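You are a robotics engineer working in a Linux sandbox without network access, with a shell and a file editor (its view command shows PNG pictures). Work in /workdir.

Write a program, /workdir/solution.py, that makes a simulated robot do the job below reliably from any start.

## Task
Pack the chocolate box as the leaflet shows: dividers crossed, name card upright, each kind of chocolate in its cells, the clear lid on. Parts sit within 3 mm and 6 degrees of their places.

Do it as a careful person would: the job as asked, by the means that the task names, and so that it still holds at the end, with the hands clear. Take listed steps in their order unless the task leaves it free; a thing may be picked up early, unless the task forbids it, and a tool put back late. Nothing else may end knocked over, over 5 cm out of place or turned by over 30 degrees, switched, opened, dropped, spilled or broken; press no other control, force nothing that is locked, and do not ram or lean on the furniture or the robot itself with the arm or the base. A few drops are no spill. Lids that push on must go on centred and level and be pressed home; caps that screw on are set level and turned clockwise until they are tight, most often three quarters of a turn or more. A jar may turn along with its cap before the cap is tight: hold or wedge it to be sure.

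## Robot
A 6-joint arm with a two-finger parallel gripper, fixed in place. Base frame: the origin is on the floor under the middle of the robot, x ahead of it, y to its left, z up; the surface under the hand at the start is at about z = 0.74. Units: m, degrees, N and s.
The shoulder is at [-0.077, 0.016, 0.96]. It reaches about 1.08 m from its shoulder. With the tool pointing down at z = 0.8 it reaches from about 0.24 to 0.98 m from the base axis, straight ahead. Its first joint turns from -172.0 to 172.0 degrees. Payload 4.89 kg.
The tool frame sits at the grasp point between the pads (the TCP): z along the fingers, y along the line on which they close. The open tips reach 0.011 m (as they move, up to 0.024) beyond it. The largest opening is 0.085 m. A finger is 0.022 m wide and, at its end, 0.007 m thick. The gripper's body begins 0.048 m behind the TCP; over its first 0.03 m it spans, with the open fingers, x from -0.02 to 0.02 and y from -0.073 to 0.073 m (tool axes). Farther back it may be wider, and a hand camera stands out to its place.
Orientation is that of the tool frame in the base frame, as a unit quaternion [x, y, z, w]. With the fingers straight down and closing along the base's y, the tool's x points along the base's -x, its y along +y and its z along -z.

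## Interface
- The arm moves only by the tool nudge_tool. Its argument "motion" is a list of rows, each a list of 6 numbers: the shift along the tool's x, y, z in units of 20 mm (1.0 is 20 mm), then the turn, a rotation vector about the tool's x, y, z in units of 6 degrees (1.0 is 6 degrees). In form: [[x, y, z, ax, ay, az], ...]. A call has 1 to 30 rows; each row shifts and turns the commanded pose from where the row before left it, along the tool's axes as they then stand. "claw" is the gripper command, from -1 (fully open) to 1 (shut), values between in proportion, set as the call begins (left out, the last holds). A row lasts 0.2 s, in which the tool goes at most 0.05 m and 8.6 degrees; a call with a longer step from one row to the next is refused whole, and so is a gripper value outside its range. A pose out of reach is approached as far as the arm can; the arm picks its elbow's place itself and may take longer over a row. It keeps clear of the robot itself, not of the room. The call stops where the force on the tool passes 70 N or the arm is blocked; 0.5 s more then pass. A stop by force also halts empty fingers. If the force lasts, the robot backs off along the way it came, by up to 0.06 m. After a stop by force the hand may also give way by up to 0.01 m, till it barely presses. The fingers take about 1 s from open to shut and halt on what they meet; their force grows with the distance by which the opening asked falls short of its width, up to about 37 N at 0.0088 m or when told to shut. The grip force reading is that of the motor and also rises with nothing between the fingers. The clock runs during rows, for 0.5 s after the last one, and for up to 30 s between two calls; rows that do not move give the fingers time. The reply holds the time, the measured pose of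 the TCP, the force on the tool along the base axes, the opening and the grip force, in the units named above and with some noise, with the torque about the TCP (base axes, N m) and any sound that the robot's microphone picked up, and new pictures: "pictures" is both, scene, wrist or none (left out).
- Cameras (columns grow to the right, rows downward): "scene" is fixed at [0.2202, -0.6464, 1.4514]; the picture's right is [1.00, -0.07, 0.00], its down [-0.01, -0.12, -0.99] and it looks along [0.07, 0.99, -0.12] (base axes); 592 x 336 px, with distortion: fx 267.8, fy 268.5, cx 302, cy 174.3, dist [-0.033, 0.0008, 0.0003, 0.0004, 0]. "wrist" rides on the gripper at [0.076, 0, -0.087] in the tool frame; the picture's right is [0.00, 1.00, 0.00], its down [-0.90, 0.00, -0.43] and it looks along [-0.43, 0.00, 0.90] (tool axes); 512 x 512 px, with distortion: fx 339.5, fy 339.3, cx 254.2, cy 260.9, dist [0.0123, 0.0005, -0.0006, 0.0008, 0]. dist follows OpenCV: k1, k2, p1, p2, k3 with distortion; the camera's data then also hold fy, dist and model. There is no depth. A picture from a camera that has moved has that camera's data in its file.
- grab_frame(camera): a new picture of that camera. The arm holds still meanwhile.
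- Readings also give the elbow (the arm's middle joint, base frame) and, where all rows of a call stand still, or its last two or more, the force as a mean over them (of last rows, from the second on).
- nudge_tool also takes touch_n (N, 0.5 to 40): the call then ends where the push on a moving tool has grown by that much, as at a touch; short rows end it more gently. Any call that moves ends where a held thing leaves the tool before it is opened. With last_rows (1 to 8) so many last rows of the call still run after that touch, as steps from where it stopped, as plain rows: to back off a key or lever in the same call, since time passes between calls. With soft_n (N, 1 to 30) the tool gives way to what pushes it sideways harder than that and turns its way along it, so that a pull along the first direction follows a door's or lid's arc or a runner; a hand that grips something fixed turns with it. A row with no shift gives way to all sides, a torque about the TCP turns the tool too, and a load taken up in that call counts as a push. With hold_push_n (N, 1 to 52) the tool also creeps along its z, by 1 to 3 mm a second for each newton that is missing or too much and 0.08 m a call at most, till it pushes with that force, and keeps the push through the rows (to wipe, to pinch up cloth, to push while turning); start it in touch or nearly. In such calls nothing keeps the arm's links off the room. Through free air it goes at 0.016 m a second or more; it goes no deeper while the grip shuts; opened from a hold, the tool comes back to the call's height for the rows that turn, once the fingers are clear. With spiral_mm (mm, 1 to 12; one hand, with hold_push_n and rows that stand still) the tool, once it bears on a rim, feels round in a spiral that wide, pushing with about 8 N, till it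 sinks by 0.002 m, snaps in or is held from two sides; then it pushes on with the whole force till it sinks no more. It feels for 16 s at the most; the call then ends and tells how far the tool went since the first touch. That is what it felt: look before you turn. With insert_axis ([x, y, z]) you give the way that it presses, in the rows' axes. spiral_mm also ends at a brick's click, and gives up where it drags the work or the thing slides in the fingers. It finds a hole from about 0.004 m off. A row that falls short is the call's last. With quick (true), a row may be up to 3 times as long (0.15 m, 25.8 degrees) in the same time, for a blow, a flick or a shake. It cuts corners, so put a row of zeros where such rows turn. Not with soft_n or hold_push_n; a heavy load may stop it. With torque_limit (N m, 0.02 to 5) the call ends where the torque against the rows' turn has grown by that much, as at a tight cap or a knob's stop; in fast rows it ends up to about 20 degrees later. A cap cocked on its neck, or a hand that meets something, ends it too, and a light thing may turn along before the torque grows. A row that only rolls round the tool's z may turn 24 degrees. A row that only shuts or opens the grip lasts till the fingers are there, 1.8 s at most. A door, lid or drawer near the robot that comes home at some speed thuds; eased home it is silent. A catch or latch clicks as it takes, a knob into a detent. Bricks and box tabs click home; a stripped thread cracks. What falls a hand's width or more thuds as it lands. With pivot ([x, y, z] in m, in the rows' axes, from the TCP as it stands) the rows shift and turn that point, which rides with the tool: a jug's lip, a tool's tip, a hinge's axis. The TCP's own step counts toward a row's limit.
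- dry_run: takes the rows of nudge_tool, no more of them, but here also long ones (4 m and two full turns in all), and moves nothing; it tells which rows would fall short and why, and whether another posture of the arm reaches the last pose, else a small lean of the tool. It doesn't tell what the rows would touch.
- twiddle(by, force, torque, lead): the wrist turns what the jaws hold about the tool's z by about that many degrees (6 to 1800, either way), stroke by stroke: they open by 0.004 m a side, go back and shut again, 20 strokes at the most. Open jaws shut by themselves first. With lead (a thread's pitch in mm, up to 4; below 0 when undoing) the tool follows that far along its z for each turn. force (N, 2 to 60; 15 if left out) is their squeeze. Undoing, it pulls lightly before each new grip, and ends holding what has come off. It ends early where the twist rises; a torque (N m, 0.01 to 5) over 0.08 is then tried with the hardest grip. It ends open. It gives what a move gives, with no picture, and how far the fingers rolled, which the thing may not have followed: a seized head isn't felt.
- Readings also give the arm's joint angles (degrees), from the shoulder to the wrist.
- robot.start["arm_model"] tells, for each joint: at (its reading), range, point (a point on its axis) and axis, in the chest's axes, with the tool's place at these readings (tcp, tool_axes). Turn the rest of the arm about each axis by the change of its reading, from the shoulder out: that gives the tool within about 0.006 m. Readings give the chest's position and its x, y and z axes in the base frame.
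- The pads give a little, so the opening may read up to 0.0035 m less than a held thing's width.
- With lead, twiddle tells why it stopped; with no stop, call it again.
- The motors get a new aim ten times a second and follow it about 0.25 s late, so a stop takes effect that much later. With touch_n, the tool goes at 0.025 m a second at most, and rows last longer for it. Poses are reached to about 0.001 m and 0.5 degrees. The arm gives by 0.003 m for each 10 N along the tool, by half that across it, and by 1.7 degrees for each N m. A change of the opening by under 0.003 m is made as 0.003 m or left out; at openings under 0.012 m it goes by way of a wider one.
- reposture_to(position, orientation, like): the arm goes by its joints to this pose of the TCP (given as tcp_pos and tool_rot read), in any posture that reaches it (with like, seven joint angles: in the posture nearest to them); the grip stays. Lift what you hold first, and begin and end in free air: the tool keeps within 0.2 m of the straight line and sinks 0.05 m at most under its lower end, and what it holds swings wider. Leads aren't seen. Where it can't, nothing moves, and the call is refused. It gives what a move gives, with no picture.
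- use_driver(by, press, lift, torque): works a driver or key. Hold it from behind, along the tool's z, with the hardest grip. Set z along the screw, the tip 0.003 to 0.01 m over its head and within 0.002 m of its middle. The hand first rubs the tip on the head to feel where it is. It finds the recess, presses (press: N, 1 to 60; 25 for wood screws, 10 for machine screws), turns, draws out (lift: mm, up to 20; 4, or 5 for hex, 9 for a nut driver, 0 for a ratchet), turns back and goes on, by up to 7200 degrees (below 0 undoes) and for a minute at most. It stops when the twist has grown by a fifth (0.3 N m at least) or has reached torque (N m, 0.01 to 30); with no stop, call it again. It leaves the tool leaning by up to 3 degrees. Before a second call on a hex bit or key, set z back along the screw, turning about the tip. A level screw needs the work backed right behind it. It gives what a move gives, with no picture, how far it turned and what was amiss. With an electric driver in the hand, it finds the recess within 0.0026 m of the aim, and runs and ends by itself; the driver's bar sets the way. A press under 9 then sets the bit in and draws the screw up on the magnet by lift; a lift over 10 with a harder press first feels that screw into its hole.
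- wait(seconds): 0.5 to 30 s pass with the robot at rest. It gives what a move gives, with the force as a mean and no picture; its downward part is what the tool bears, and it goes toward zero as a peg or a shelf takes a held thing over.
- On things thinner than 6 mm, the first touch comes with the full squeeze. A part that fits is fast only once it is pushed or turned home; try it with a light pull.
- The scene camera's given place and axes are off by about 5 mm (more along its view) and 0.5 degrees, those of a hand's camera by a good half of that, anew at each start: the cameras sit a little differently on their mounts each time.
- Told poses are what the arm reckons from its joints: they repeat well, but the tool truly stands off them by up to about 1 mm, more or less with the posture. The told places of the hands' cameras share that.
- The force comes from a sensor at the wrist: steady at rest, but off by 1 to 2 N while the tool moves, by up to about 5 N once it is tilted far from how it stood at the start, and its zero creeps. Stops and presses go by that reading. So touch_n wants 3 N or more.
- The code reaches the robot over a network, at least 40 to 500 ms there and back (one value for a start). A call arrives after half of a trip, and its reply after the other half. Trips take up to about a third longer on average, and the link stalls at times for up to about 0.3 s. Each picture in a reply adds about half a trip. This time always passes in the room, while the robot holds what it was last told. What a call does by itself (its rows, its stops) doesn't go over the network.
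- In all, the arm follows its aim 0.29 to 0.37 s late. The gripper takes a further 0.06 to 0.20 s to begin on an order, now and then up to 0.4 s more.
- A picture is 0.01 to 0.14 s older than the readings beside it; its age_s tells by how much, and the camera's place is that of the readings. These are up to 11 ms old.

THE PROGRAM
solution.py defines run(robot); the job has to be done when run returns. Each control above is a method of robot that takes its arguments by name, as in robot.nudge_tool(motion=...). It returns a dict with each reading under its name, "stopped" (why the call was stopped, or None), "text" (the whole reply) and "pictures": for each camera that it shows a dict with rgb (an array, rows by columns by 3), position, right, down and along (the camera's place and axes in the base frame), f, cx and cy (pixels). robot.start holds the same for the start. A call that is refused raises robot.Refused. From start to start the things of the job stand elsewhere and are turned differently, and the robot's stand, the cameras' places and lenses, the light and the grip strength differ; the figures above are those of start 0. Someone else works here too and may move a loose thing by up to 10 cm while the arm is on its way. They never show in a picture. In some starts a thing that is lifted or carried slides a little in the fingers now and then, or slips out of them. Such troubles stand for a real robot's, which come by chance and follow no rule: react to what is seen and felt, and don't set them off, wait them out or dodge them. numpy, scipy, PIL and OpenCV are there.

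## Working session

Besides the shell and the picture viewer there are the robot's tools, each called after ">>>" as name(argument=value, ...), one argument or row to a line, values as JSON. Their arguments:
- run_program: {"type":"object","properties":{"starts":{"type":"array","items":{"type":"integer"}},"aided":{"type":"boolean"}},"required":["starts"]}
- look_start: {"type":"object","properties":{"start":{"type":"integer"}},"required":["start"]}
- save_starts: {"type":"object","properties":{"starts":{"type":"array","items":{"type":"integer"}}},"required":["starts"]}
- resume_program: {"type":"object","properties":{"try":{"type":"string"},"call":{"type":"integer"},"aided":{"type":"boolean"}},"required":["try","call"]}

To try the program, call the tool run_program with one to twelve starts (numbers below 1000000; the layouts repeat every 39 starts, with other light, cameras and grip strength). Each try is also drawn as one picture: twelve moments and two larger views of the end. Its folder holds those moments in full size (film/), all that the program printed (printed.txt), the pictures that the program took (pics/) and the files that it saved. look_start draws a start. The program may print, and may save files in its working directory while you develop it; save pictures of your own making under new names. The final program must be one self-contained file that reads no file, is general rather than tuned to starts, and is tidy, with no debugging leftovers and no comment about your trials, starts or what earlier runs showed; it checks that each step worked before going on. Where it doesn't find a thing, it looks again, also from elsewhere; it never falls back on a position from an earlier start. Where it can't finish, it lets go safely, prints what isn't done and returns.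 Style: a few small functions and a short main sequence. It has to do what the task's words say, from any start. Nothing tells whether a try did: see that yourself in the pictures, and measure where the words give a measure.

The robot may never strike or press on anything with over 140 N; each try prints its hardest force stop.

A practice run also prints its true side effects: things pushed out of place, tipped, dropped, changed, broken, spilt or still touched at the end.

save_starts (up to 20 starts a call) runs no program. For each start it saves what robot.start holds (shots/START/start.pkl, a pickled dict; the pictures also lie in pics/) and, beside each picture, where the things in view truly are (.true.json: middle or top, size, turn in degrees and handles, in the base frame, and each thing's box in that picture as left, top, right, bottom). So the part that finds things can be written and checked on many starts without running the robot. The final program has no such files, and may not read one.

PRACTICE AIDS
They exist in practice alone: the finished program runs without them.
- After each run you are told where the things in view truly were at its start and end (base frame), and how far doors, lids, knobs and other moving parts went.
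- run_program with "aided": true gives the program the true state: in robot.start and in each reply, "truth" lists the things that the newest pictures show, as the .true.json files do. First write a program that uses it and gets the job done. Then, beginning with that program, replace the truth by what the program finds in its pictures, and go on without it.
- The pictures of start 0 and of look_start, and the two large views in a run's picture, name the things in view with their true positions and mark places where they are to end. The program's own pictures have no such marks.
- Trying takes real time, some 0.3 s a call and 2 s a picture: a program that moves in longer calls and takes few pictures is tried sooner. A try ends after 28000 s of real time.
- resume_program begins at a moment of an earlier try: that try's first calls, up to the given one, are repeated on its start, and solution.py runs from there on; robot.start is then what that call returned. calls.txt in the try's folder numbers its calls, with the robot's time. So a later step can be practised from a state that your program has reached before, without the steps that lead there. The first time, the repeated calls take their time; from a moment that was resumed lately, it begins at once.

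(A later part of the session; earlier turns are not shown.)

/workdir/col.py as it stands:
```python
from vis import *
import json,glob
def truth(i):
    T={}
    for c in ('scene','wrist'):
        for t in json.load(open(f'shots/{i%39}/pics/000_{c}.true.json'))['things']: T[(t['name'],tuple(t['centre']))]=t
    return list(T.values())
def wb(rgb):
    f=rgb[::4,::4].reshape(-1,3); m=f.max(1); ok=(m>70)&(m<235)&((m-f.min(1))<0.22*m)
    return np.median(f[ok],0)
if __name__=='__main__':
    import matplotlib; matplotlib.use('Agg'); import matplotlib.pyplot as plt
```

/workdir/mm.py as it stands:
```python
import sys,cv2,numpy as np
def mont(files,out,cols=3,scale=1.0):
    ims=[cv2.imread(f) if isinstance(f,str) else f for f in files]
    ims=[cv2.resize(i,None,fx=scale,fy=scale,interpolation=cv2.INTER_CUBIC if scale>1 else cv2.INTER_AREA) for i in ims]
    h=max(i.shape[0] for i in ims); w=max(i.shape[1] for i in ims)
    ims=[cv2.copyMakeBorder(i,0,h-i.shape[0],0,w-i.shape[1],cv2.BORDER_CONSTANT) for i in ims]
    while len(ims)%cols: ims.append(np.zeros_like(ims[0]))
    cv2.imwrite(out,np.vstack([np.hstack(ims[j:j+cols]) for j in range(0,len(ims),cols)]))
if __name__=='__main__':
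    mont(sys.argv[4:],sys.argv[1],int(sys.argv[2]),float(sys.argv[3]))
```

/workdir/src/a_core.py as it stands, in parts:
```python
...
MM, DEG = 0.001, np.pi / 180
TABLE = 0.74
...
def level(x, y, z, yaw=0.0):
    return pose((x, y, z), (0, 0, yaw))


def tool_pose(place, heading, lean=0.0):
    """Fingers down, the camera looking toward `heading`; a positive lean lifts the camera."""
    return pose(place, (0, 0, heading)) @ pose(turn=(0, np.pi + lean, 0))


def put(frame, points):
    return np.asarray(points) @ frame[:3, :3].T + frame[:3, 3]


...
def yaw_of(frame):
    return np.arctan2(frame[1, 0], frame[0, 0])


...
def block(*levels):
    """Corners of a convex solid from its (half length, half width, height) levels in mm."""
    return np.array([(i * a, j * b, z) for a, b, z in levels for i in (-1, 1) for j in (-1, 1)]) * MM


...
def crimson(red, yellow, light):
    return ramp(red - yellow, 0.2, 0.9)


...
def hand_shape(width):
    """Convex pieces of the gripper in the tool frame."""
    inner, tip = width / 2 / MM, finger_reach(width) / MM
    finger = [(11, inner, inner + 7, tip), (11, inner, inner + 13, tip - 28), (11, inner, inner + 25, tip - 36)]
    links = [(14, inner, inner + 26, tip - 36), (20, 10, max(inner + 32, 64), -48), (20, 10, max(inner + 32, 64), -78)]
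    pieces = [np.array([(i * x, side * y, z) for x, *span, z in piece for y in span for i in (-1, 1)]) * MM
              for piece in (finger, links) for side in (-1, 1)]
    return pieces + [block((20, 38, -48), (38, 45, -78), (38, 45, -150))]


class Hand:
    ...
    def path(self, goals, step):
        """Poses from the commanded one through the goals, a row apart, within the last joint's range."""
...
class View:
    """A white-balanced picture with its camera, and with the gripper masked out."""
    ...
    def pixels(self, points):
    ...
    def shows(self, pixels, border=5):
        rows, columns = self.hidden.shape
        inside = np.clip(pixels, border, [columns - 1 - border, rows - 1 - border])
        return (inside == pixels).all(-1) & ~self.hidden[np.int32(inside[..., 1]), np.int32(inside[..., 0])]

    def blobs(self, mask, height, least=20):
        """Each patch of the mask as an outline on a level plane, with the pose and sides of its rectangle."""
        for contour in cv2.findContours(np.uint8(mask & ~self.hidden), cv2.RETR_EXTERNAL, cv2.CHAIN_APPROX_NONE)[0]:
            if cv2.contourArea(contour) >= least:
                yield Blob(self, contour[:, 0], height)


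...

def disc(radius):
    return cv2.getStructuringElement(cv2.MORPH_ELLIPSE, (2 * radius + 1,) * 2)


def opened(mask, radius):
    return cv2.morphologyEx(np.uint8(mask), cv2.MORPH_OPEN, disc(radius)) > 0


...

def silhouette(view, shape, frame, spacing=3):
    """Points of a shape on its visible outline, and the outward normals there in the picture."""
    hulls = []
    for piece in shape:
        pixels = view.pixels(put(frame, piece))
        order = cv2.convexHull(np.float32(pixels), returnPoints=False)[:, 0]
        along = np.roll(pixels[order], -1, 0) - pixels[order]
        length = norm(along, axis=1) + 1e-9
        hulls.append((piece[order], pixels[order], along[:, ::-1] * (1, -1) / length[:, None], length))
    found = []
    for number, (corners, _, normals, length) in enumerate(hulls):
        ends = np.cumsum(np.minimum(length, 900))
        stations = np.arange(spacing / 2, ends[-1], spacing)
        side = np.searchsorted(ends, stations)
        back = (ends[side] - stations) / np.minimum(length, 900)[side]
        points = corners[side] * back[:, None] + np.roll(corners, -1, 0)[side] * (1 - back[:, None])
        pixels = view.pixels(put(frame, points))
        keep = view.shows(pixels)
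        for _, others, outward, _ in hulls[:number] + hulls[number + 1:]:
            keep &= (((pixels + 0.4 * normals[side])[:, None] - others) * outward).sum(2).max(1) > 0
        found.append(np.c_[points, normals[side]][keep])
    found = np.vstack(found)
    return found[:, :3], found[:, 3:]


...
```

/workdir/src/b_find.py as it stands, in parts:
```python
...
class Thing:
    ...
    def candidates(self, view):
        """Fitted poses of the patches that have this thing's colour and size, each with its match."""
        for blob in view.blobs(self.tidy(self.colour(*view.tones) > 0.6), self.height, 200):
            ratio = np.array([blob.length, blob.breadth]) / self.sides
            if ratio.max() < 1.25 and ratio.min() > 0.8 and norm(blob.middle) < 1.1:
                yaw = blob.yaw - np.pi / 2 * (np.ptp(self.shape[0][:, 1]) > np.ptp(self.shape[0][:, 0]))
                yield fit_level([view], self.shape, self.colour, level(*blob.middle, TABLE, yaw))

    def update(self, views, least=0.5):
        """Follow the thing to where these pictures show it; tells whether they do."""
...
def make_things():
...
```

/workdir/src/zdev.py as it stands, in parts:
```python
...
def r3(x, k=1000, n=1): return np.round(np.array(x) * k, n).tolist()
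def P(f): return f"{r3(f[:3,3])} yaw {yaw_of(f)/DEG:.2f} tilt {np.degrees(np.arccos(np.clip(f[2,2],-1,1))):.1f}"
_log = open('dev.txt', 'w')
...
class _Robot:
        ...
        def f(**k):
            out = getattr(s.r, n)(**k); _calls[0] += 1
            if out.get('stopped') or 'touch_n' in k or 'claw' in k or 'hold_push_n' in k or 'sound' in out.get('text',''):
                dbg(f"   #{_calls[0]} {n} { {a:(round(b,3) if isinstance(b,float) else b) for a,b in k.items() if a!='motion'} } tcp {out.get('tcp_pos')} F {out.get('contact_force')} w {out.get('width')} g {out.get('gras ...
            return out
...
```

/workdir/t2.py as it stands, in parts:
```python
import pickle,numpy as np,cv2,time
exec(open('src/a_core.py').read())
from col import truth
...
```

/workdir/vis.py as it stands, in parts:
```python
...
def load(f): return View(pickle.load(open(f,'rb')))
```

>>> run_program(
  starts=[78,79,80,82,92,98],
)

```text
start 78: the program crashed; ended at 24 s after 10 calls; force stops 0; side effects: none; picture: runs/008_start78/film.png
truly, at the start (base frame, m): chocolate box middle [0.394, 0.652, 0.751], turned -10.0 degrees; long divider middle [0.177, 0.687, 0.756], turned -12.0 degrees; long divider middle [0.184, 0.718, 0.756], turned -12.0 degrees; short divider middle [0.19, 0.75, 0.756], turned -12.0 degrees; short divider middle [0.197, 0.781, 0.756], turned -12.0 degrees; short divider middle [0.203, 0.812, 0.756], turned -12.0 degrees; name card middle [0.21, 0.843, 0.764], turned -12.0 degrees; dark chocolate middle [0.374, 0.42, 0.754], turned -148.0 degrees; dark chocolate middle [0.659, 0.638, 0.764], turned 39.0 degrees; dark chocolate middle [0.725, 0.485, 0.754], turned 144.0 degrees; dark chocolate middle [0.558, 0.807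, 0.754], turned -166.0 degrees; milk chocolate middle [0.695, 0.768, 0.751], turned 81.0 degrees; milk chocolate middle [0.578, 0.445, 0.751], turned 3.0 degrees; milk chocolate middle [0.507, 0.473, 0.751], turned 3.0 degrees; milk chocolate middle [0.359, 0.521, 0.751], turned -158.0 degrees; pink chocolate middle [0.745, 0.746, 0.757], turned -85.0 degrees
truly, at the end (base frame, m): chocolate box middle [0.394, 0.652, 0.751], turned -10.0 degrees; long divider middle [0.177, 0.687, 0.756], turned -12.0 degrees; long divider middle [0.184, 0.718, 0.756], turned -12.0 degrees; short divider middle [0.19, 0.75, 0.756], turned -12.0 degrees; short divider middle [0.197, 0.781, 0.756], turned -12.0 degrees; short divider middle [0.203, 0.812, 0.756], turned -12.0 degrees; name card middle [0.21, 0.843, 0.764], turned -12.0 degrees; dark chocolate middle [0.374, 0.42, 0.754], turned -148.0 degrees; dark chocolate middle [0.659, 0.638, 0.764], turned 39.0 degrees; dark chocolate middle [0.725, 0.485, 0.754], turned 144.0 degrees; dark chocolate middle [0.558, 0.807, 0.754], turned -166.0 degrees; milk chocolate middle [0.695, 0.768, 0.751], turned 81.0 degrees; milk chocolate middle [0.578, 0.445, 0.751], turned 3.0 degrees; milk chocolate middle [0.507, 0.473, 0.751], turned 3.0 degrees; milk chocolate middle [0.359, 0.521, 0.751], turned -158.0 degrees; pink chocolate middle [0.745, 0.746, 0.757], turned -85.0 degrees
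Traceback (most recent call last):
  File "solution.py", line 569, in run
    (globals().get('TEST') or _run)(_Robot(robot))
    ~~~~~~~~~~~~~~~~~~~~~~~~~~~~~~~^^^^^^^^^^^^^^^
  File "solution.py", line 574, in TEST
    seek(hand, box)
    ~~~~^^^^^^^^^^^
  File "solution.py", line 560, in g
    try: out = f(*a, **k)
               ~^^^^^^^^^
  File "solution.py", line 482, in seek
    raise Trouble(f"the {thing.name} is not to be seen")
<run_path>.Trouble: the box is not to be seen

start 79: the program ran to its end; ended at 114 s after 43 calls; force stops 0; side effects: none; picture: runs/008_start79/film.png
truly, at the start (base frame, m): chocolate box middle [0.68, 0.227, 0.751], turned 0.0 degrees; long divider middle [0.697, 0.483, 0.756], turned -93.0 degrees; long divider middle [0.729, 0.481, 0.756], turned -93.0 degrees; short divider middle [0.761, 0.48, 0.756], turned -93.0 degrees; short divider middle [0.793, 0.478, 0.756], turned -93.0 degrees; short divider middle [0.825, 0.476, 0.756], turned -93.0 degrees; name card middle [0.857, 0.474, 0.764], turned -93.0 degrees; dark chocolate middle [0.845, 0.154, 0.754], turned -141.0 degrees; dark chocolate middle [0.82, 0.073, 0.764], turned 14.0 degrees; dark chocolate middle [0.84, -0.043, 0.764], turned 127.0 degrees; dark chocolate middle [0.897, -0.09, 0.758], turned -117.0 degrees; milk chocolate middle [0.681, 0.108, 0.751], turned 56.0 degrees; milk chocolate middle [0.612, 0.056, 0.751], turned -114.0 degrees; milk chocolate middle [0.795, -0.197, 0.751], turned -10.0 degrees; milk chocolate middle [0.733, -0.173, 0.751], turned 152.0 degrees; pink chocolate middle [0.77, 0.338, 0.752], turned 65.0 degrees
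truly, at the end (base frame, m): chocolate box middle [0.68, 0.227, 0.751], turned 0.0 degrees; long divider middle [0.697, 0.483, 0.756], turned -93.0 degrees; long divider middle [0.729, 0.481, 0.756], turned -93.0 degrees; short divider middle [0.761, 0.48, 0.756], turned -93.0 degrees; short divider middle [0.793, 0.478, 0.756], turned -93.0 degrees; short divider middle [0.825, 0.476, 0.756], turned -93.0 degrees; name card middle [0.857, 0.474, 0.764], turned -93.0 degrees; dark chocolate middle [0.845, 0.154, 0.754], turned -141.0 degrees; dark chocolate middle [0.82, 0.073, 0.764], turned 14.0 degrees; dark chocolate middle [0.84, -0.043, 0.764], turned 127.0 degrees; dark chocolate middle [0.897, -0.09, 0.758], turned -117.0 degrees; milk chocolate middle [0.681, 0.108, 0.751], turned 56.0 degrees; milk chocolate middle [0.612, 0.056, 0.751], turned -114.0 degrees; milk chocolate middle [0.795, -0.197, 0.751], turned -10.0 degrees; milk chocolate middle [0.733, -0.173, 0.751], turned 152.0 degrees; pink chocolate middle [0.77, 0.338, 0.752], turned 65.0 degrees
[680.0, 226.6, 740.0] yaw -0.14 tilt 0.0
rack True [775.9, 474.8, 740.0] yaw 86.49 tilt 0.0
lid True [979.8, 229.0, 740.0] yaw -90.10 tilt 0.0

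start 80: the program crashed; ended at 26 s after 10 calls; force stops 0; side effects: none; picture: runs/008_start80/film.png
truly, at the start (base frame, m): chocolate box middle [0.337, 0.615, 0.751], turned -178.0 degrees; long divider middle [0.104, 0.53, 0.756], turned -8.0 degrees; long divider middle [0.108, 0.562, 0.756], turned -8.0 degrees; short divider middle [0.113, 0.593, 0.756], turned -8.0 degrees; short divider middle [0.117, 0.625, 0.756], turned -8.0 degrees; short divider middle [0.121, 0.657, 0.756], turned -8.0 degrees; name card middle [0.125, 0.689, 0.764], turned -8.0 degrees; dark chocolate middle [0.726, 0.73, 0.754], turned 8.0 degrees; dark chocolate middle [0.665, 0.753, 0.754], turned 13.0 degrees; dark chocolate middle [0.589, 0.733, 0.754], turned 0.0 degrees; dark chocolate middle [0.565, 0.396, 0.754], turned -75.0 degrees; milk chocolate middle [0.317, 0.466, 0.751], turned 95.0 degrees; milk chocolate middle [0.762, 0.613, 0.751], turned 148.0 degrees; milk chocolate middle [0.533, 0.762, 0.751], turned 47.0 degrees; milk chocolate middle [0.518, 0.705, 0.751], turned 95.0 degrees; pink chocolate middle [0.409, 0.44, 0.752], turned 99.0 degrees
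truly, at the end (base frame, m): chocolate box middle [0.337, 0.615, 0.751], turned -178.0 degrees; long divider middle [0.104, 0.53, 0.756], turned -8.0 degrees; long divider middle [0.108, 0.562, 0.756], turned -8.0 degrees; short divider middle [0.113, 0.593, 0.756], turned -8.0 degrees; short divider middle [0.117, 0.625, 0.756], turned -8.0 degrees; short divider middle [0.121, 0.657, 0.756], turned -8.0 degrees; name card middle [0.125, 0.689, 0.764], turned -8.0 degrees; dark chocolate middle [0.726, 0.73, 0.754], turned 8.0 degrees; dark chocolate middle [0.665, 0.753, 0.754], turned 13.0 degrees; dark chocolate middle [0.589, 0.733, 0.754], turned 0.0 degrees; dark chocolate middle [0.565, 0.396, 0.754], turned -75.0 degrees; milk chocolate middle [0.317, 0.466, 0.751], turned 95.0 degrees; milk chocolate middle [0.762, 0.613, 0.751], turned 148.0 degrees; milk chocolate middle [0.533, 0.762, 0.751], turned 47.0 degrees; milk chocolate middle [0.518, 0.705, 0.751], turned 95.0 degrees; pink chocolate middle [0.409, 0.44, 0.752], turned 99.0 degrees
Traceback (most recent call last):
  File "solution.py", line 569, in run
    (globals().get('TEST') or _run)(_Robot(robot))
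    ~~~~~~~~~~~~~~~~~~~~~~~~~~~~~~~^^^^^^^^^^^^^^^
  File "solution.py", line 574, in TEST
    seek(hand, box)
    ~~~~^^^^^^^^^^^
  File "solution.py", line 560, in g
    try: out = f(*a, **k)
               ~^^^^^^^^^
  File "solution.py", line 482, in seek
    raise Trouble(f"the {thing.name} is not to be seen")
<run_path>.Trouble: the box is not to be seen

start 82: the program ran to its end; ended at 98 s after 37 calls; force stops 0; side effects: none; picture: runs/008_start82/film.png
truly, at the start (base frame, m): chocolate box middle [0.705, 0.031, 0.751], turned -90.0 degrees; long divider middle [0.622, 0.311, 0.756], turned -127.0 degrees; long divider middle [0.647, 0.291, 0.756], turned -127.0 degrees; short divider middle [0.673, 0.272, 0.756], turned -127.0 degrees; short divider middle [0.698, 0.253, 0.756], turned -127.0 degrees; short divider middle [0.724, 0.233, 0.756], turned -127.0 degrees; name card middle [0.749, 0.214, 0.764], turned -127.0 degrees; dark chocolate middle [0.94, -0.092, 0.754], turned -2.0 degrees; dark chocolate middle [0.732, -0.34, 0.753], turned 4.0 degrees; dark chocolate middle [0.548, -0.22, 0.754], turned -112.0 degrees; dark chocolate middle [0.618, -0.235, 0.764], turned 74.0 degrees; milk chocolate middle [0.53, 0.059, 0.751], turned 88.0 degrees; milk chocolate middle [0.589, 0.123, 0.751], turned 147.0 degrees; milk chocolate middle [0.486, 0.08, 0.751], turned 97.0 degrees; milk chocolate middle [0.761, -0.412, 0.751], turned 154.0 degrees; pink chocolate middle [0.52, -0.058, 0.752], turned 178.0 degrees
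truly, at the end (base frame, m): chocolate box middle [0.705, 0.031, 0.751], turned -90.0 degrees; long divider middle [0.622, 0.311, 0.756], turned -127.0 degrees; long divider middle [0.647, 0.291, 0.756], turned -127.0 degrees; short divider middle [0.673, 0.272, 0.756], turned -127.0 degrees; short divider middle [0.698, 0.253, 0.756], turned -127.0 degrees; short divider middle [0.724, 0.233, 0.756], turned -127.0 degrees; name card middle [0.749, 0.214, 0.764], turned -127.0 degrees; dark chocolate middle [0.94, -0.092, 0.754], turned -2.0 degrees; dark chocolate middle [0.732, -0.34, 0.753], turned 4.0 degrees; dark chocolate middle [0.548, -0.22, 0.754], turned -112.0 degrees; dark chocolate middle [0.618, -0.235, 0.764], turned 74.0 degrees; milk chocolate middle [0.53, 0.059, 0.751], turned 88.0 degrees; milk chocolate middle [0.589, 0.123, 0.751], turned 147.0 degrees; milk chocolate middle [0.486, 0.08, 0.751], turned 97.0 degrees; milk chocolate middle [0.761, -0.412, 0.751], turned 154.0 degrees; pink chocolate middle [0.52, -0.058, 0.752], turned 178.0 degrees
[705.0, 31.2, 740.0] yaw -90.19 tilt 0.0
rack True [681.1, 262.2, 740.0] yaw 53.20 tilt 0.0
lid True [880.9, 31.9, 740.0] yaw -89.76 tilt 0.0

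start 92: the program ran to its end; ended at 102 s after 37 calls; force stops 0; side effects: none; picture: runs/008_start92/film.png
truly, at the start (base frame, m): chocolate box middle [0.807, 0.036, 0.751], turned -87.0 degrees; long divider middle [0.751, 0.224, 0.756], turned -75.0 degrees; long divider middle [0.782, 0.233, 0.756], turned -75.0 degrees; short divider middle [0.813, 0.241, 0.756], turned -75.0 degrees; short divider middle [0.844, 0.249, 0.756], turned -75.0 degrees; short divider middle [0.875, 0.258, 0.756], turned -75.0 degrees; name card middle [0.905, 0.266, 0.764], turned -75.0 degrees; dark chocolate middle [0.67, -0.097, 0.754], turned -97.0 degrees; dark chocolate middle [0.826, -0.36, 0.754], turned 125.0 degrees; dark chocolate middle [0.747, -0.1, 0.764], turned -110.0 degrees; dark chocolate middle [0.894, -0.404, 0.754], turned 168.0 degrees; milk chocolate middle [0.805, -0.423, 0.751], turned 52.0 degrees; milk chocolate middle [0.634, 0.067, 0.751], turned 18.0 degrees; milk chocolate middle [0.649, -0.376, 0.751], turned -48.0 degrees; milk chocolate middle [0.975, -0.31, 0.751], turned 152.0 degrees; pink chocolate middle [0.91, -0.248, 0.752], turned -122.0 degrees
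truly, at the end (base frame, m): chocolate box middle [0.807, 0.036, 0.751], turned -87.0 degrees; long divider middle [0.751, 0.224, 0.756], turned -75.0 degrees; long divider middle [0.782, 0.233, 0.756], turned -75.0 degrees; short divider middle [0.813, 0.241, 0.756], turned -75.0 degrees; short divider middle [0.844, 0.249, 0.756], turned -75.0 degrees; short divider middle [0.875, 0.258, 0.756], turned -75.0 degrees; name card middle [0.905, 0.266, 0.764], turned -75.0 degrees; dark chocolate middle [0.67, -0.097, 0.754], turned -97.0 degrees; dark chocolate middle [0.826, -0.36, 0.754], turned 125.0 degrees; dark chocolate middle [0.747, -0.1, 0.764], turned -110.0 degrees; dark chocolate middle [0.894, -0.404, 0.754], turned 168.0 degrees; milk chocolate middle [0.805, -0.423, 0.751], turned 52.0 degrees; milk chocolate middle [0.634, 0.067, 0.751], turned 18.0 degrees; milk chocolate middle [0.649, -0.376, 0.751], turned -48.0 degrees; milk chocolate middle [0.975, -0.31, 0.751], turned 152.0 degrees; pink chocolate middle [0.91, -0.248, 0.752], turned -122.0 degrees
[807.2, 35.7, 740.0] yaw -86.54 tilt 0.0
rack True [828.3, 240.5, 740.0] yaw -74.52 tilt 0.0
lid True [981.4, 30.7, 740.0] yaw -89.82 tilt 0.0

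start 98: the program crashed; ended at 26 s after 10 calls; force stops 0; side effects: none; picture: runs/008_start98/film.png
truly, at the start (base frame, m): chocolate box middle [0.562, 0.244, 0.751], turned 132.0 degrees; long divider middle [0.472, 0.491, 0.756], turned -29.0 degrees; long divider middle [0.488, 0.519, 0.756], turned -29.0 degrees; short divider middle [0.503, 0.547, 0.756], turned -29.0 degrees; short divider middle [0.518, 0.575, 0.756], turned -29.0 degrees; short divider middle [0.534, 0.604, 0.756], turned -29.0 degrees; name card middle [0.549, 0.632, 0.764], turned -29.0 degrees; dark chocolate middle [0.976, 0.037, 0.754], turned 175.0 degrees; dark chocolate middle [0.76, 0.321, 0.753], turned -133.0 degrees; dark chocolate middle [0.743, 0.089, 0.754], turned -71.0 degrees; dark chocolate middle [0.676, 0.101, 0.754], turned 87.0 degrees; milk chocolate middle [0.786, 0.507, 0.751], turned -38.0 degrees; milk chocolate middle [0.867, 0.006, 0.751], turned -95.0 degrees; milk chocolate middle [0.889, 0.258, 0.761], turned 96.0 degrees; milk chocolate middle [1.035, 0.243, 0.751], turned -137.0 degrees; pink chocolate middle [0.872, 0.323, 0.757], turned 75.0 degrees
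truly, at the end (base frame, m): chocolate box middle [0.562, 0.244, 0.751], turned 132.0 degrees; long divider middle [0.472, 0.491, 0.756], turned -29.0 degrees; long divider middle [0.488, 0.519, 0.756], turned -29.0 degrees; short divider middle [0.503, 0.547, 0.756], turned -29.0 degrees; short divider middle [0.518, 0.575, 0.756], turned -29.0 degrees; short divider middle [0.534, 0.604, 0.756], turned -29.0 degrees; name card middle [0.549, 0.632, 0.764], turned -29.0 degrees; dark chocolate middle [0.976, 0.037, 0.754], turned 175.0 degrees; dark chocolate middle [0.76, 0.321, 0.753], turned -133.0 degrees; dark chocolate middle [0.743, 0.089, 0.754], turned -71.0 degrees; dark chocolate middle [0.676, 0.101, 0.754], turned 87.0 degrees; milk chocolate middle [0.786, 0.507, 0.751], turned -38.0 degrees; milk chocolate middle [0.867, 0.006, 0.751], turned -95.0 degrees; milk chocolate middle [0.889, 0.258, 0.761], turned 96.0 degrees; milk chocolate middle [1.035, 0.243, 0.751], turned -137.0 degrees; pink chocolate middle [0.872, 0.323, 0.757], turned 75.0 degrees
Traceback (most recent call last):
  File "solution.py", line 569, in run
    (globals().get('TEST') or _run)(_Robot(robot))
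    ~~~~~~~~~~~~~~~~~~~~~~~~~~~~~~~^^^^^^^^^^^^^^^
  File "solution.py", line 574, in TEST
    seek(hand, box)
    ~~~~^^^^^^^^^^^
  File "solution.py", line 560, in g
    try: out = f(*a, **k)
               ~^^^^^^^^^
  File "solution.py", line 482, in seek
    raise Trouble(f"the {thing.name} is not to be seen")
<run_path>.Trouble: the box is not to be seen
```

```bash
cd /workdir && cat > dv.py <<'EOF'
import pickle,numpy as np,cv2,time,glob,sys,os
from mm import mont
from col import truth
for _f in sorted(glob.glob('/workdir/src/[a-x]_*.py')): exec(compile(open(_f).read(),_f,'exec'))
def r3(x, k=1000, n=1): return np.round(np.array(x) * k, n).tolist()
def P(f): return f"{r3(f[:3,3])} yaw {yaw_of(f)/DEG:.2f} tilt {np.degrees(np.arccos(np.clip(f[2,2],-1,1))):.1f}"
def rd(run):
    return run if os.path.isdir(run) else sorted(glob.glob(f'/workdir/runs/*{run}'))[-1]
def metas(run): return pickle.load(open(rd(run)+'/meta.pkl','rb'))
def V(run,m,mount=None):
    if isinstance(m,int): m=[x for x in metas(run) if x['n']==m][0]
    rgb=cv2.imread(f"{rd(run)}/pics/{m['n']:03d}_wrist.png")[...,::-1]
    v=View(dict(m['pic'],rgb=rgb),m['mount'] if mount is None else mount,m['tool'],m['width']); v.bgr=rgb[...,::-1].copy(); v.n=m['n']; v.by=m['by']; return v
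def draw(v,shape,frame,col=(0,255,0),k=1,im=None):
    im=cv2.resize(v.bgr,None,fx=k,fy=k,interpolation=cv2.INTER_CUBIC) if im is None else im
    pts,_=silhouette(v,shape,frame)
    for p in v.pixels(put(frame,pts)): cv2.circle(im,tuple(np.int32(np.round((p+.5)*k-.5))),0 if k<2 else 1,col,-1)
    return im
def lab(v,im=None):
    im=v.bgr.copy() if im is None else im; cv2.putText(im,f'{v.n} {v.by}',(4,16),0,.55,(0,255,255),1); return im
if __name__=='__main__':
    run=sys.argv[1]; ns=[int(x) for x in sys.argv[4:]] or [m['n'] for m in metas(run)]
    mont([lab(V(run,n)) for n in ns],'/workdir/tmp/m.png',int(sys.argv[2]),float(sys.argv[3]))
EOF
cat runs/008_start79/dev.txt | grep -v fit_level | cut -c1-260; cat > t3.py <<'EOF'
from dv import *
box,rack,lid=make_things(); ims=[]
for s in (78,80,98):
    for m in metas(f'start{s}')[:4]:
        v=V(f'start{s}',m); im=lab(v); im[v.hidden]//=2; ims.append(im)
        print(s,v.n,[(r3([b.length,b.breadth]),b.whole) for b in v.blobs(box.tidy(crimson(*v.tones)>.6),.755,200)],[round(c[1],2) for c in box.candidates(v)])
mont(ims,'tmp/m.png',4,.7)
EOF
python t3.py
```

```text
  look #2 by look_about t=4.7
  look #4 by look_about t=8.8
  look #6 by look_about t=14.3
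  look #8 by look_about t=18.4
  look #10 by look_at t=24.5
 seek(., box [679.0, 226.7, 740.0] yaw 179.79 tilt 0.0) -> [679.0, 226.7, 740.0] yaw 179.79 tilt 0.0 [0.5s]
  look #12 by look_at t=31.2
  look #15 by look_at t=41.3
  look #17 by look_at t=46.6
  look #19 by look_at t=52.1
 front_score((., ., ., .), [680.0, 226.6, 740.0] yaw 179.86 tilt 0.0) -> -0.9922 [0.0s]
 calibrate(., box [680.0, 226.6, 740.0] yaw -0.14 tilt 0.0) -> ([-0.0009, 0.0, 0.0012, -0.0003, 0.0002, 0.0014, 0.0003, 0.0012, -0.001], (1.0000, 0.9909, 0.8225, 0.9957)) [0.5s]
  look #21 by survey t=58.2
  look #23 by survey t=62.5
  look #25 by survey t=66.8
  look #27 by survey t=70.8
  look #29 by survey t=75.3
  look #31 by survey t=80.2
  look #33 by look_at t=84.8
  look #35 by look_at t=89.9
  look #37 by look_at t=97.2
  look #39 by look_at t=101.9
  look #41 by look_at t=107.0
  look #43 by look_at t=114.3
78 2 [([105.3, 55.3], False)] [][ WARN:0@0.464] global loadsave.cpp:275 findDecoder imread_('/workdir/runs/008_start78/pics/004_wrist.png'): can't open/read file: check file path/integrity
Traceback (most recent call last):
  File "/workdir/t3.py", line 5, in <module>
    v=V(f'start{s}',m); im=lab(v); im[v.hidden]//=2; ims.append(im)
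  File "/workdir/dv.py", line 12, in V
    rgb=cv2.imread(f"{rd(run)}/pics/{m['n']:03d}_wrist.png")[...,::-1]
        ~~~~~~~~~~~~~~~~~~~~~~~~~~~~~~~~~~~~~~~~~~~~~~~~~~~~^^^^^^^^^^
TypeError: 'NoneType' object is not subscriptable
```

View /workdir/tmp/m.png

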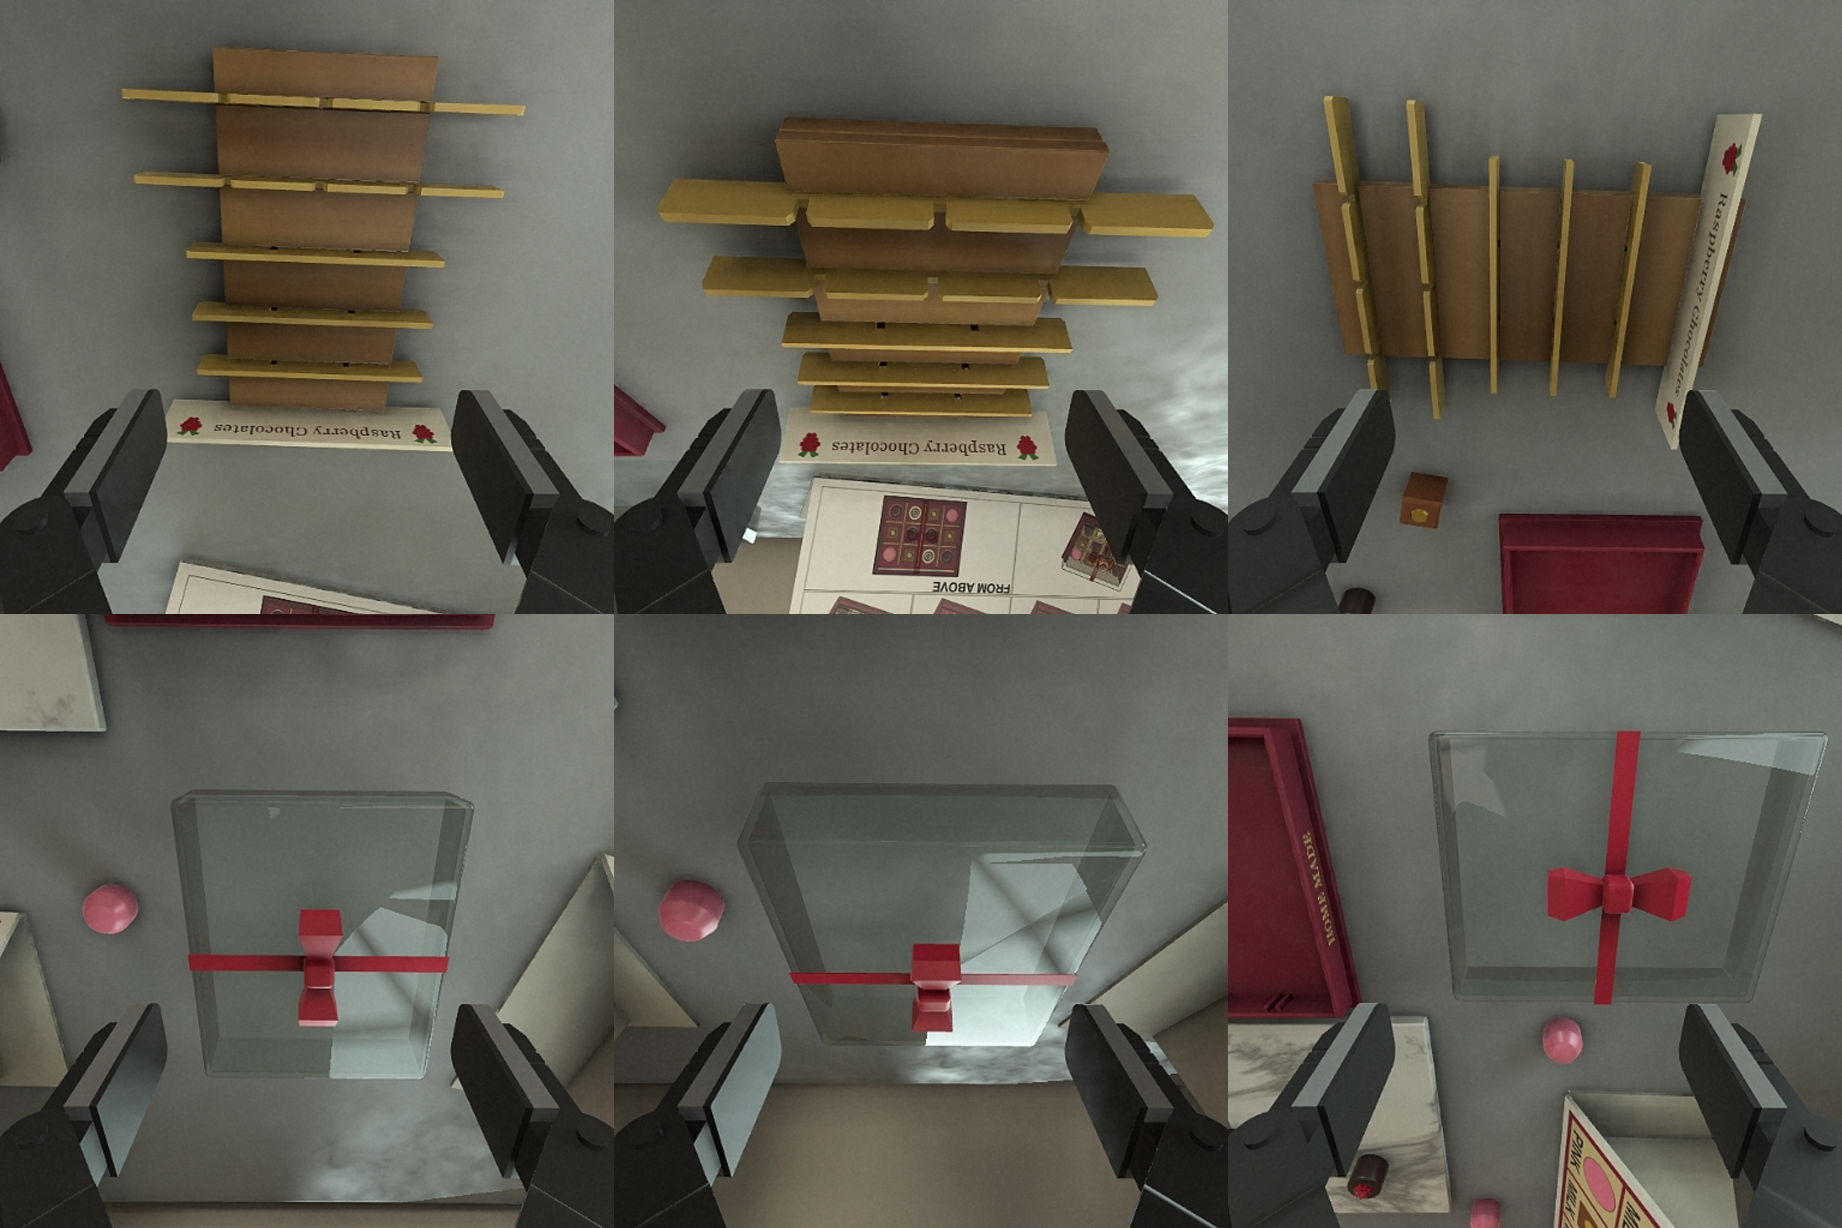

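```bash
cd /workdir && python - <<'EOF'
s=open('dv.py').read()
s=s.replace('''def metas(run): return pickle.load(open(rd(run)+'/meta.pkl','rb'))''','''def metas(run):
    M=pickle.load(open(rd(run)+'/meta.pkl','rb'))
    F=sorted(glob.glob(rd(run)+'/pics/*_wrist.png'),key=lambda f:int(os.path.basename(f).split('_')[0]))
    for m,f in zip(M,F[len(F)-len(M):]): m['file']=f
    return M''')
s=s.replace('''cv2.imread(f"{rd(run)}/pics/{m['n']:03d}_wrist.png")''',"cv2.imread(m['file'])")
open('dv.py','w').write(s)
EOF
python t3.py
```

```text
78 2 [([105.3, 55.3], False)] []
78 4 [([55.5, 28.5], False)] []
78 6 [] []
78 8 [] []
80 2 [] []
80 4 [] []
80 6 [] []
80 8 [] []
98 2 [([124.8, 41.2], False)] []
98 4 [] []
98 6 [] []
98 8 [([145.1, 60.3], False)] []
```

View /workdir/tmp/m.png

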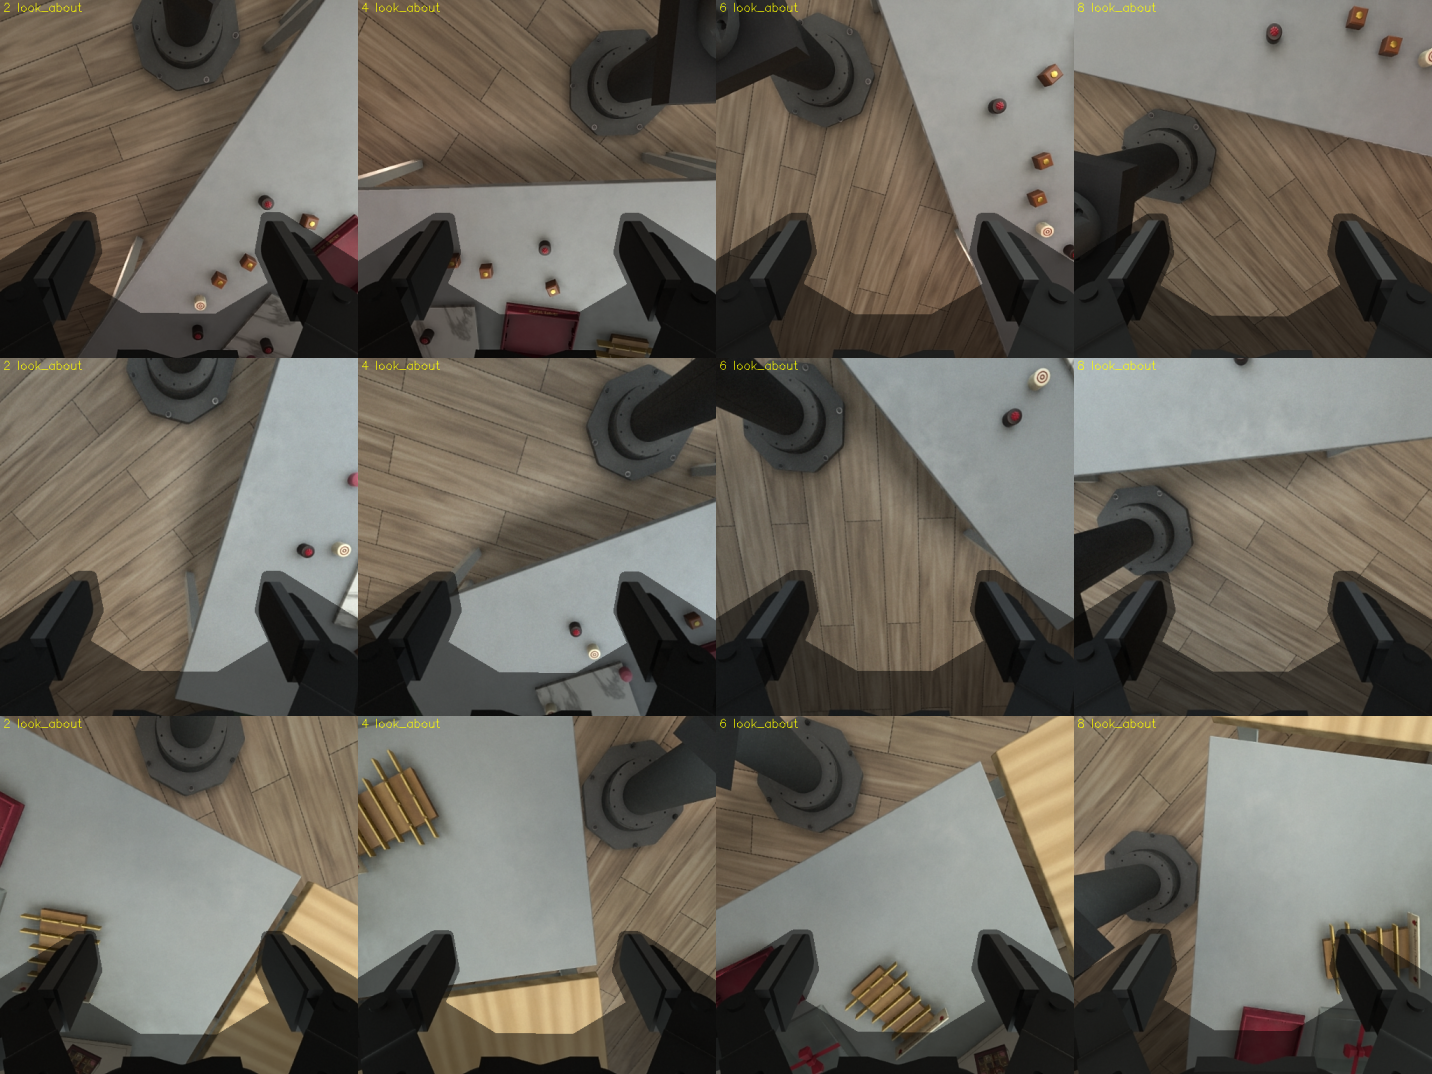

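```bash
cd /workdir && cat > t4.py <<'EOF'
from dv import *
ims=[]
for s in (79,82):
    for m in metas(f'start{s}')[-6:]:
        v=V(f'start{s}',m); ims.append(v)
box,rack,lid=make_things(); out=[]
for i,v in enumerate(ims[:6]+ims[6:9]):
    t=rack if i%6<3 else lid; t.pose=None; ok=t.update([v],.1)
    print(ok and P(t.pose)); 
    out.append(draw(v,t.shape,t.pose) if ok else v.bgr)
mont(out,'tmp/m.png',3,1)
EOF
python t4.py
```

```text
[758.7, 474.4, 740.0] yaw 86.33 tilt 0.0
False
False
[974.0, 228.2, 740.0] yaw -78.54 tilt 0.0
[980.1, 228.2, 740.0] yaw -90.15 tilt 0.0
False
[668.3, 270.6, 740.0] yaw 52.72 tilt 0.0
False
False
```

View /workdir/tmp/m.png

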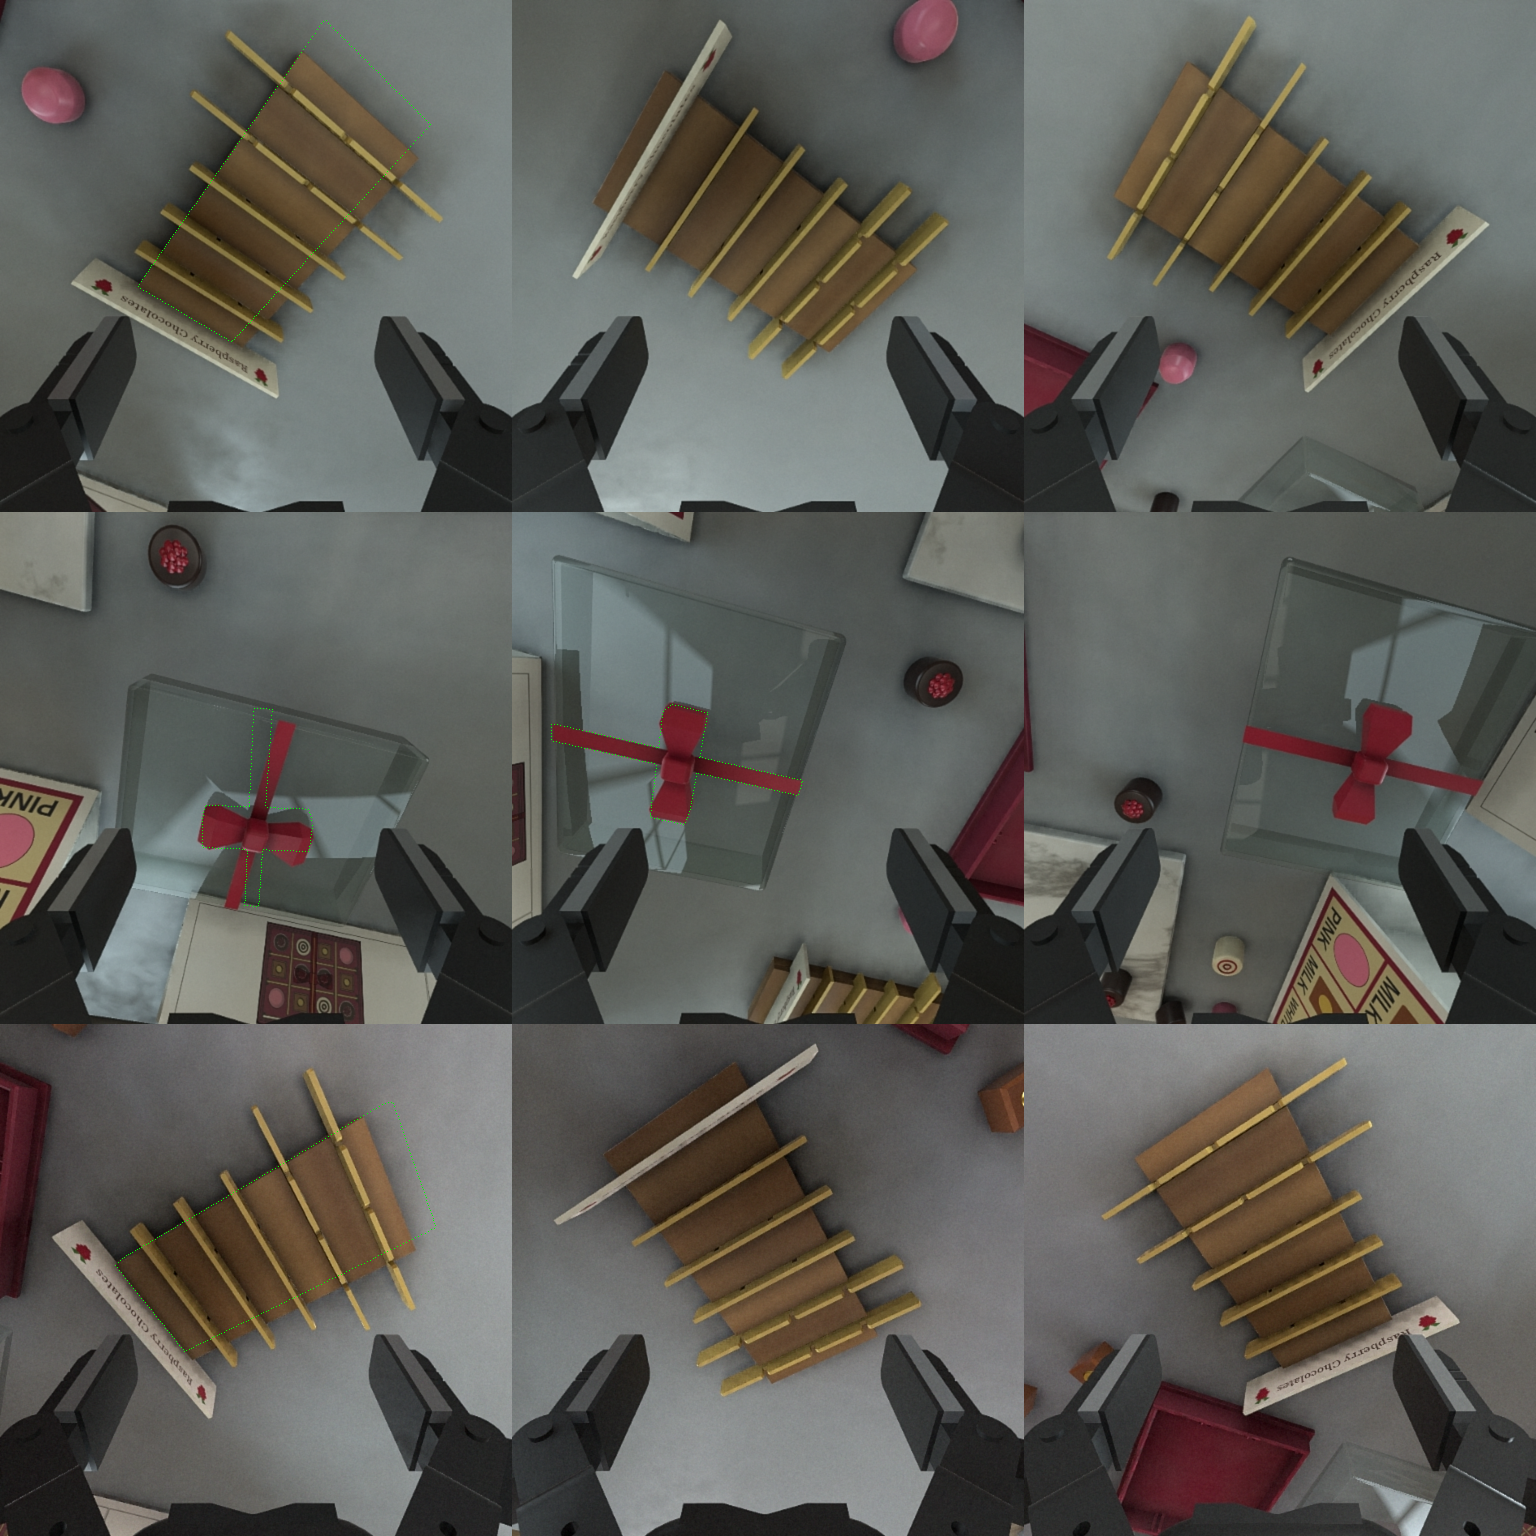

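```bash
cd /workdir && python - <<'EOF'
s=open('src/a_core.py').read()
a=s.index('    def blobs('); b=s.index('def disc(')
s=s[:a].rstrip()+'''


class Chart:
    """How much of a colour the pictures show on a level plane, seen from straight above."""

    def __init__(self, views, colour, middle, span, cell=0.003):
        self.cell, self.corner = cell, np.array(middle) - (span, span, 0)
        steps = np.arange(0, 2 * span, cell)
        points = self.corner + np.stack(np.meshgrid(steps, steps, [0]), -1)[:, :, 0]
        total, count = 0, 0
        for view in views:
            pixels = np.float32(view.pixels(points))
            seen = view.shows(pixels)
            total = total + seen * cv2.remap(colour(*view.tones), pixels[..., 0], pixels[..., 1], cv2.INTER_LINEAR)
            count = count + seen
        self.seen = count > 0
        self.share = np.float32(np.where(self.seen, total / np.maximum(count, 1), 0.3))

    def contrast(self, shape, yaw, margin):
        """For each place: the colour's share in the shape's footprint, less that in a margin round it."""
        half = int((max(norm(piece[:, :2], axis=1).max() for piece in shape) + margin) / self.cell) + 2
        inside = np.zeros((2 * half + 1,) * 2, np.uint8)
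        for piece in shape:
            corners = (put(level(0, 0, 0, yaw), piece)[:, :2] / self.cell + half) * 16
            cv2.fillConvexPoly(inside, cv2.convexHull(np.int32(corners)), 1, shift=4)
        around = cv2.dilate(inside, disc(round(margin / self.cell))) - inside
        return cv2.filter2D(self.share, -1, np.float32(inside / inside.sum() - around / around.sum()))

    def place(self, row, column):
        return self.corner + (column * self.cell, row * self.cell, 0)

    def best(self, shape, yaws):
        """The level pose in which the shape stands out most, and by how much."""
        peaks = [(*cv2.minMaxLoc(self.contrast(shape, yaw, 0.012))[1::2], yaw) for yaw in yaws]
        score, (column, row), yaw = max(peaks)
        return level(*self.place(row, column)[:2], TABLE, yaw), score


'''+s[b:]
a=s.index('def opened('); b=s.index('def silhouette(')
s=s[:a]+s[b:]
s=s.replace("(20, 10, max(inner + 32, 64), -48), (20, 10, max(inner + 32, 64), -78)]","(20, 20, max(inner + 32, 64), -52), (20, 20, max(inner + 32, 64), -78)]")
s=s.replace("block((20, 38, -48), (38, 45, -78)","block((20, 38, -55), (38, 45, -80)")
s=s.replace("a positive lean lifts the camera","a positive lean tips it back, and lifts it")
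open('src/a_core.py','w').write(s)
EOF
cat > t4.py <<'EOF'
from dv import *
def rect(v,frame,z,w=.11,h=.11,k=4000):
    xs=np.arange(-w,w,1/k); ys=np.arange(-h,h,1/k); X,Y=np.meshgrid(xs,ys)
    px=np.float32(v.pixels(put(frame,np.stack([X,Y,X*0+z],-1)))); im=cv2.remap(v.bgr,px[...,0],px[...,1],cv2.INTER_CUBIC)
    for t in np.arange(-.1,.11,.01):
        c=(0,255,0) if abs(t)<1e-6 else (120,200,120); i=int((t+w)*k); j=int((t+h)*k)
        if 0<=i<im.shape[1]: im[::6,i]=c
        if 0<=j<im.shape[0]: im[j,::6]=c
    return im
if __name__=='__main__':
    vs=[V('start79',m) for m in metas('start79')[-6:]]
    R=level(.777,.4785,.74,-93*DEG); Ld=level(.980,.2285,.74,-90.1*DEG)
    mont([rect(vs[0],R,.014,.09,.11,2500),rect(vs[1],R,.014,.09,.11,2500),rect(vs[2],R,.014,.09,.11,2500)]+[rect(v,Ld,.038,.045,.055,5000) for v in vs[3:]],'tmp/m.png',3,1)
EOF
python t4.py
```

```text
(no output)
```

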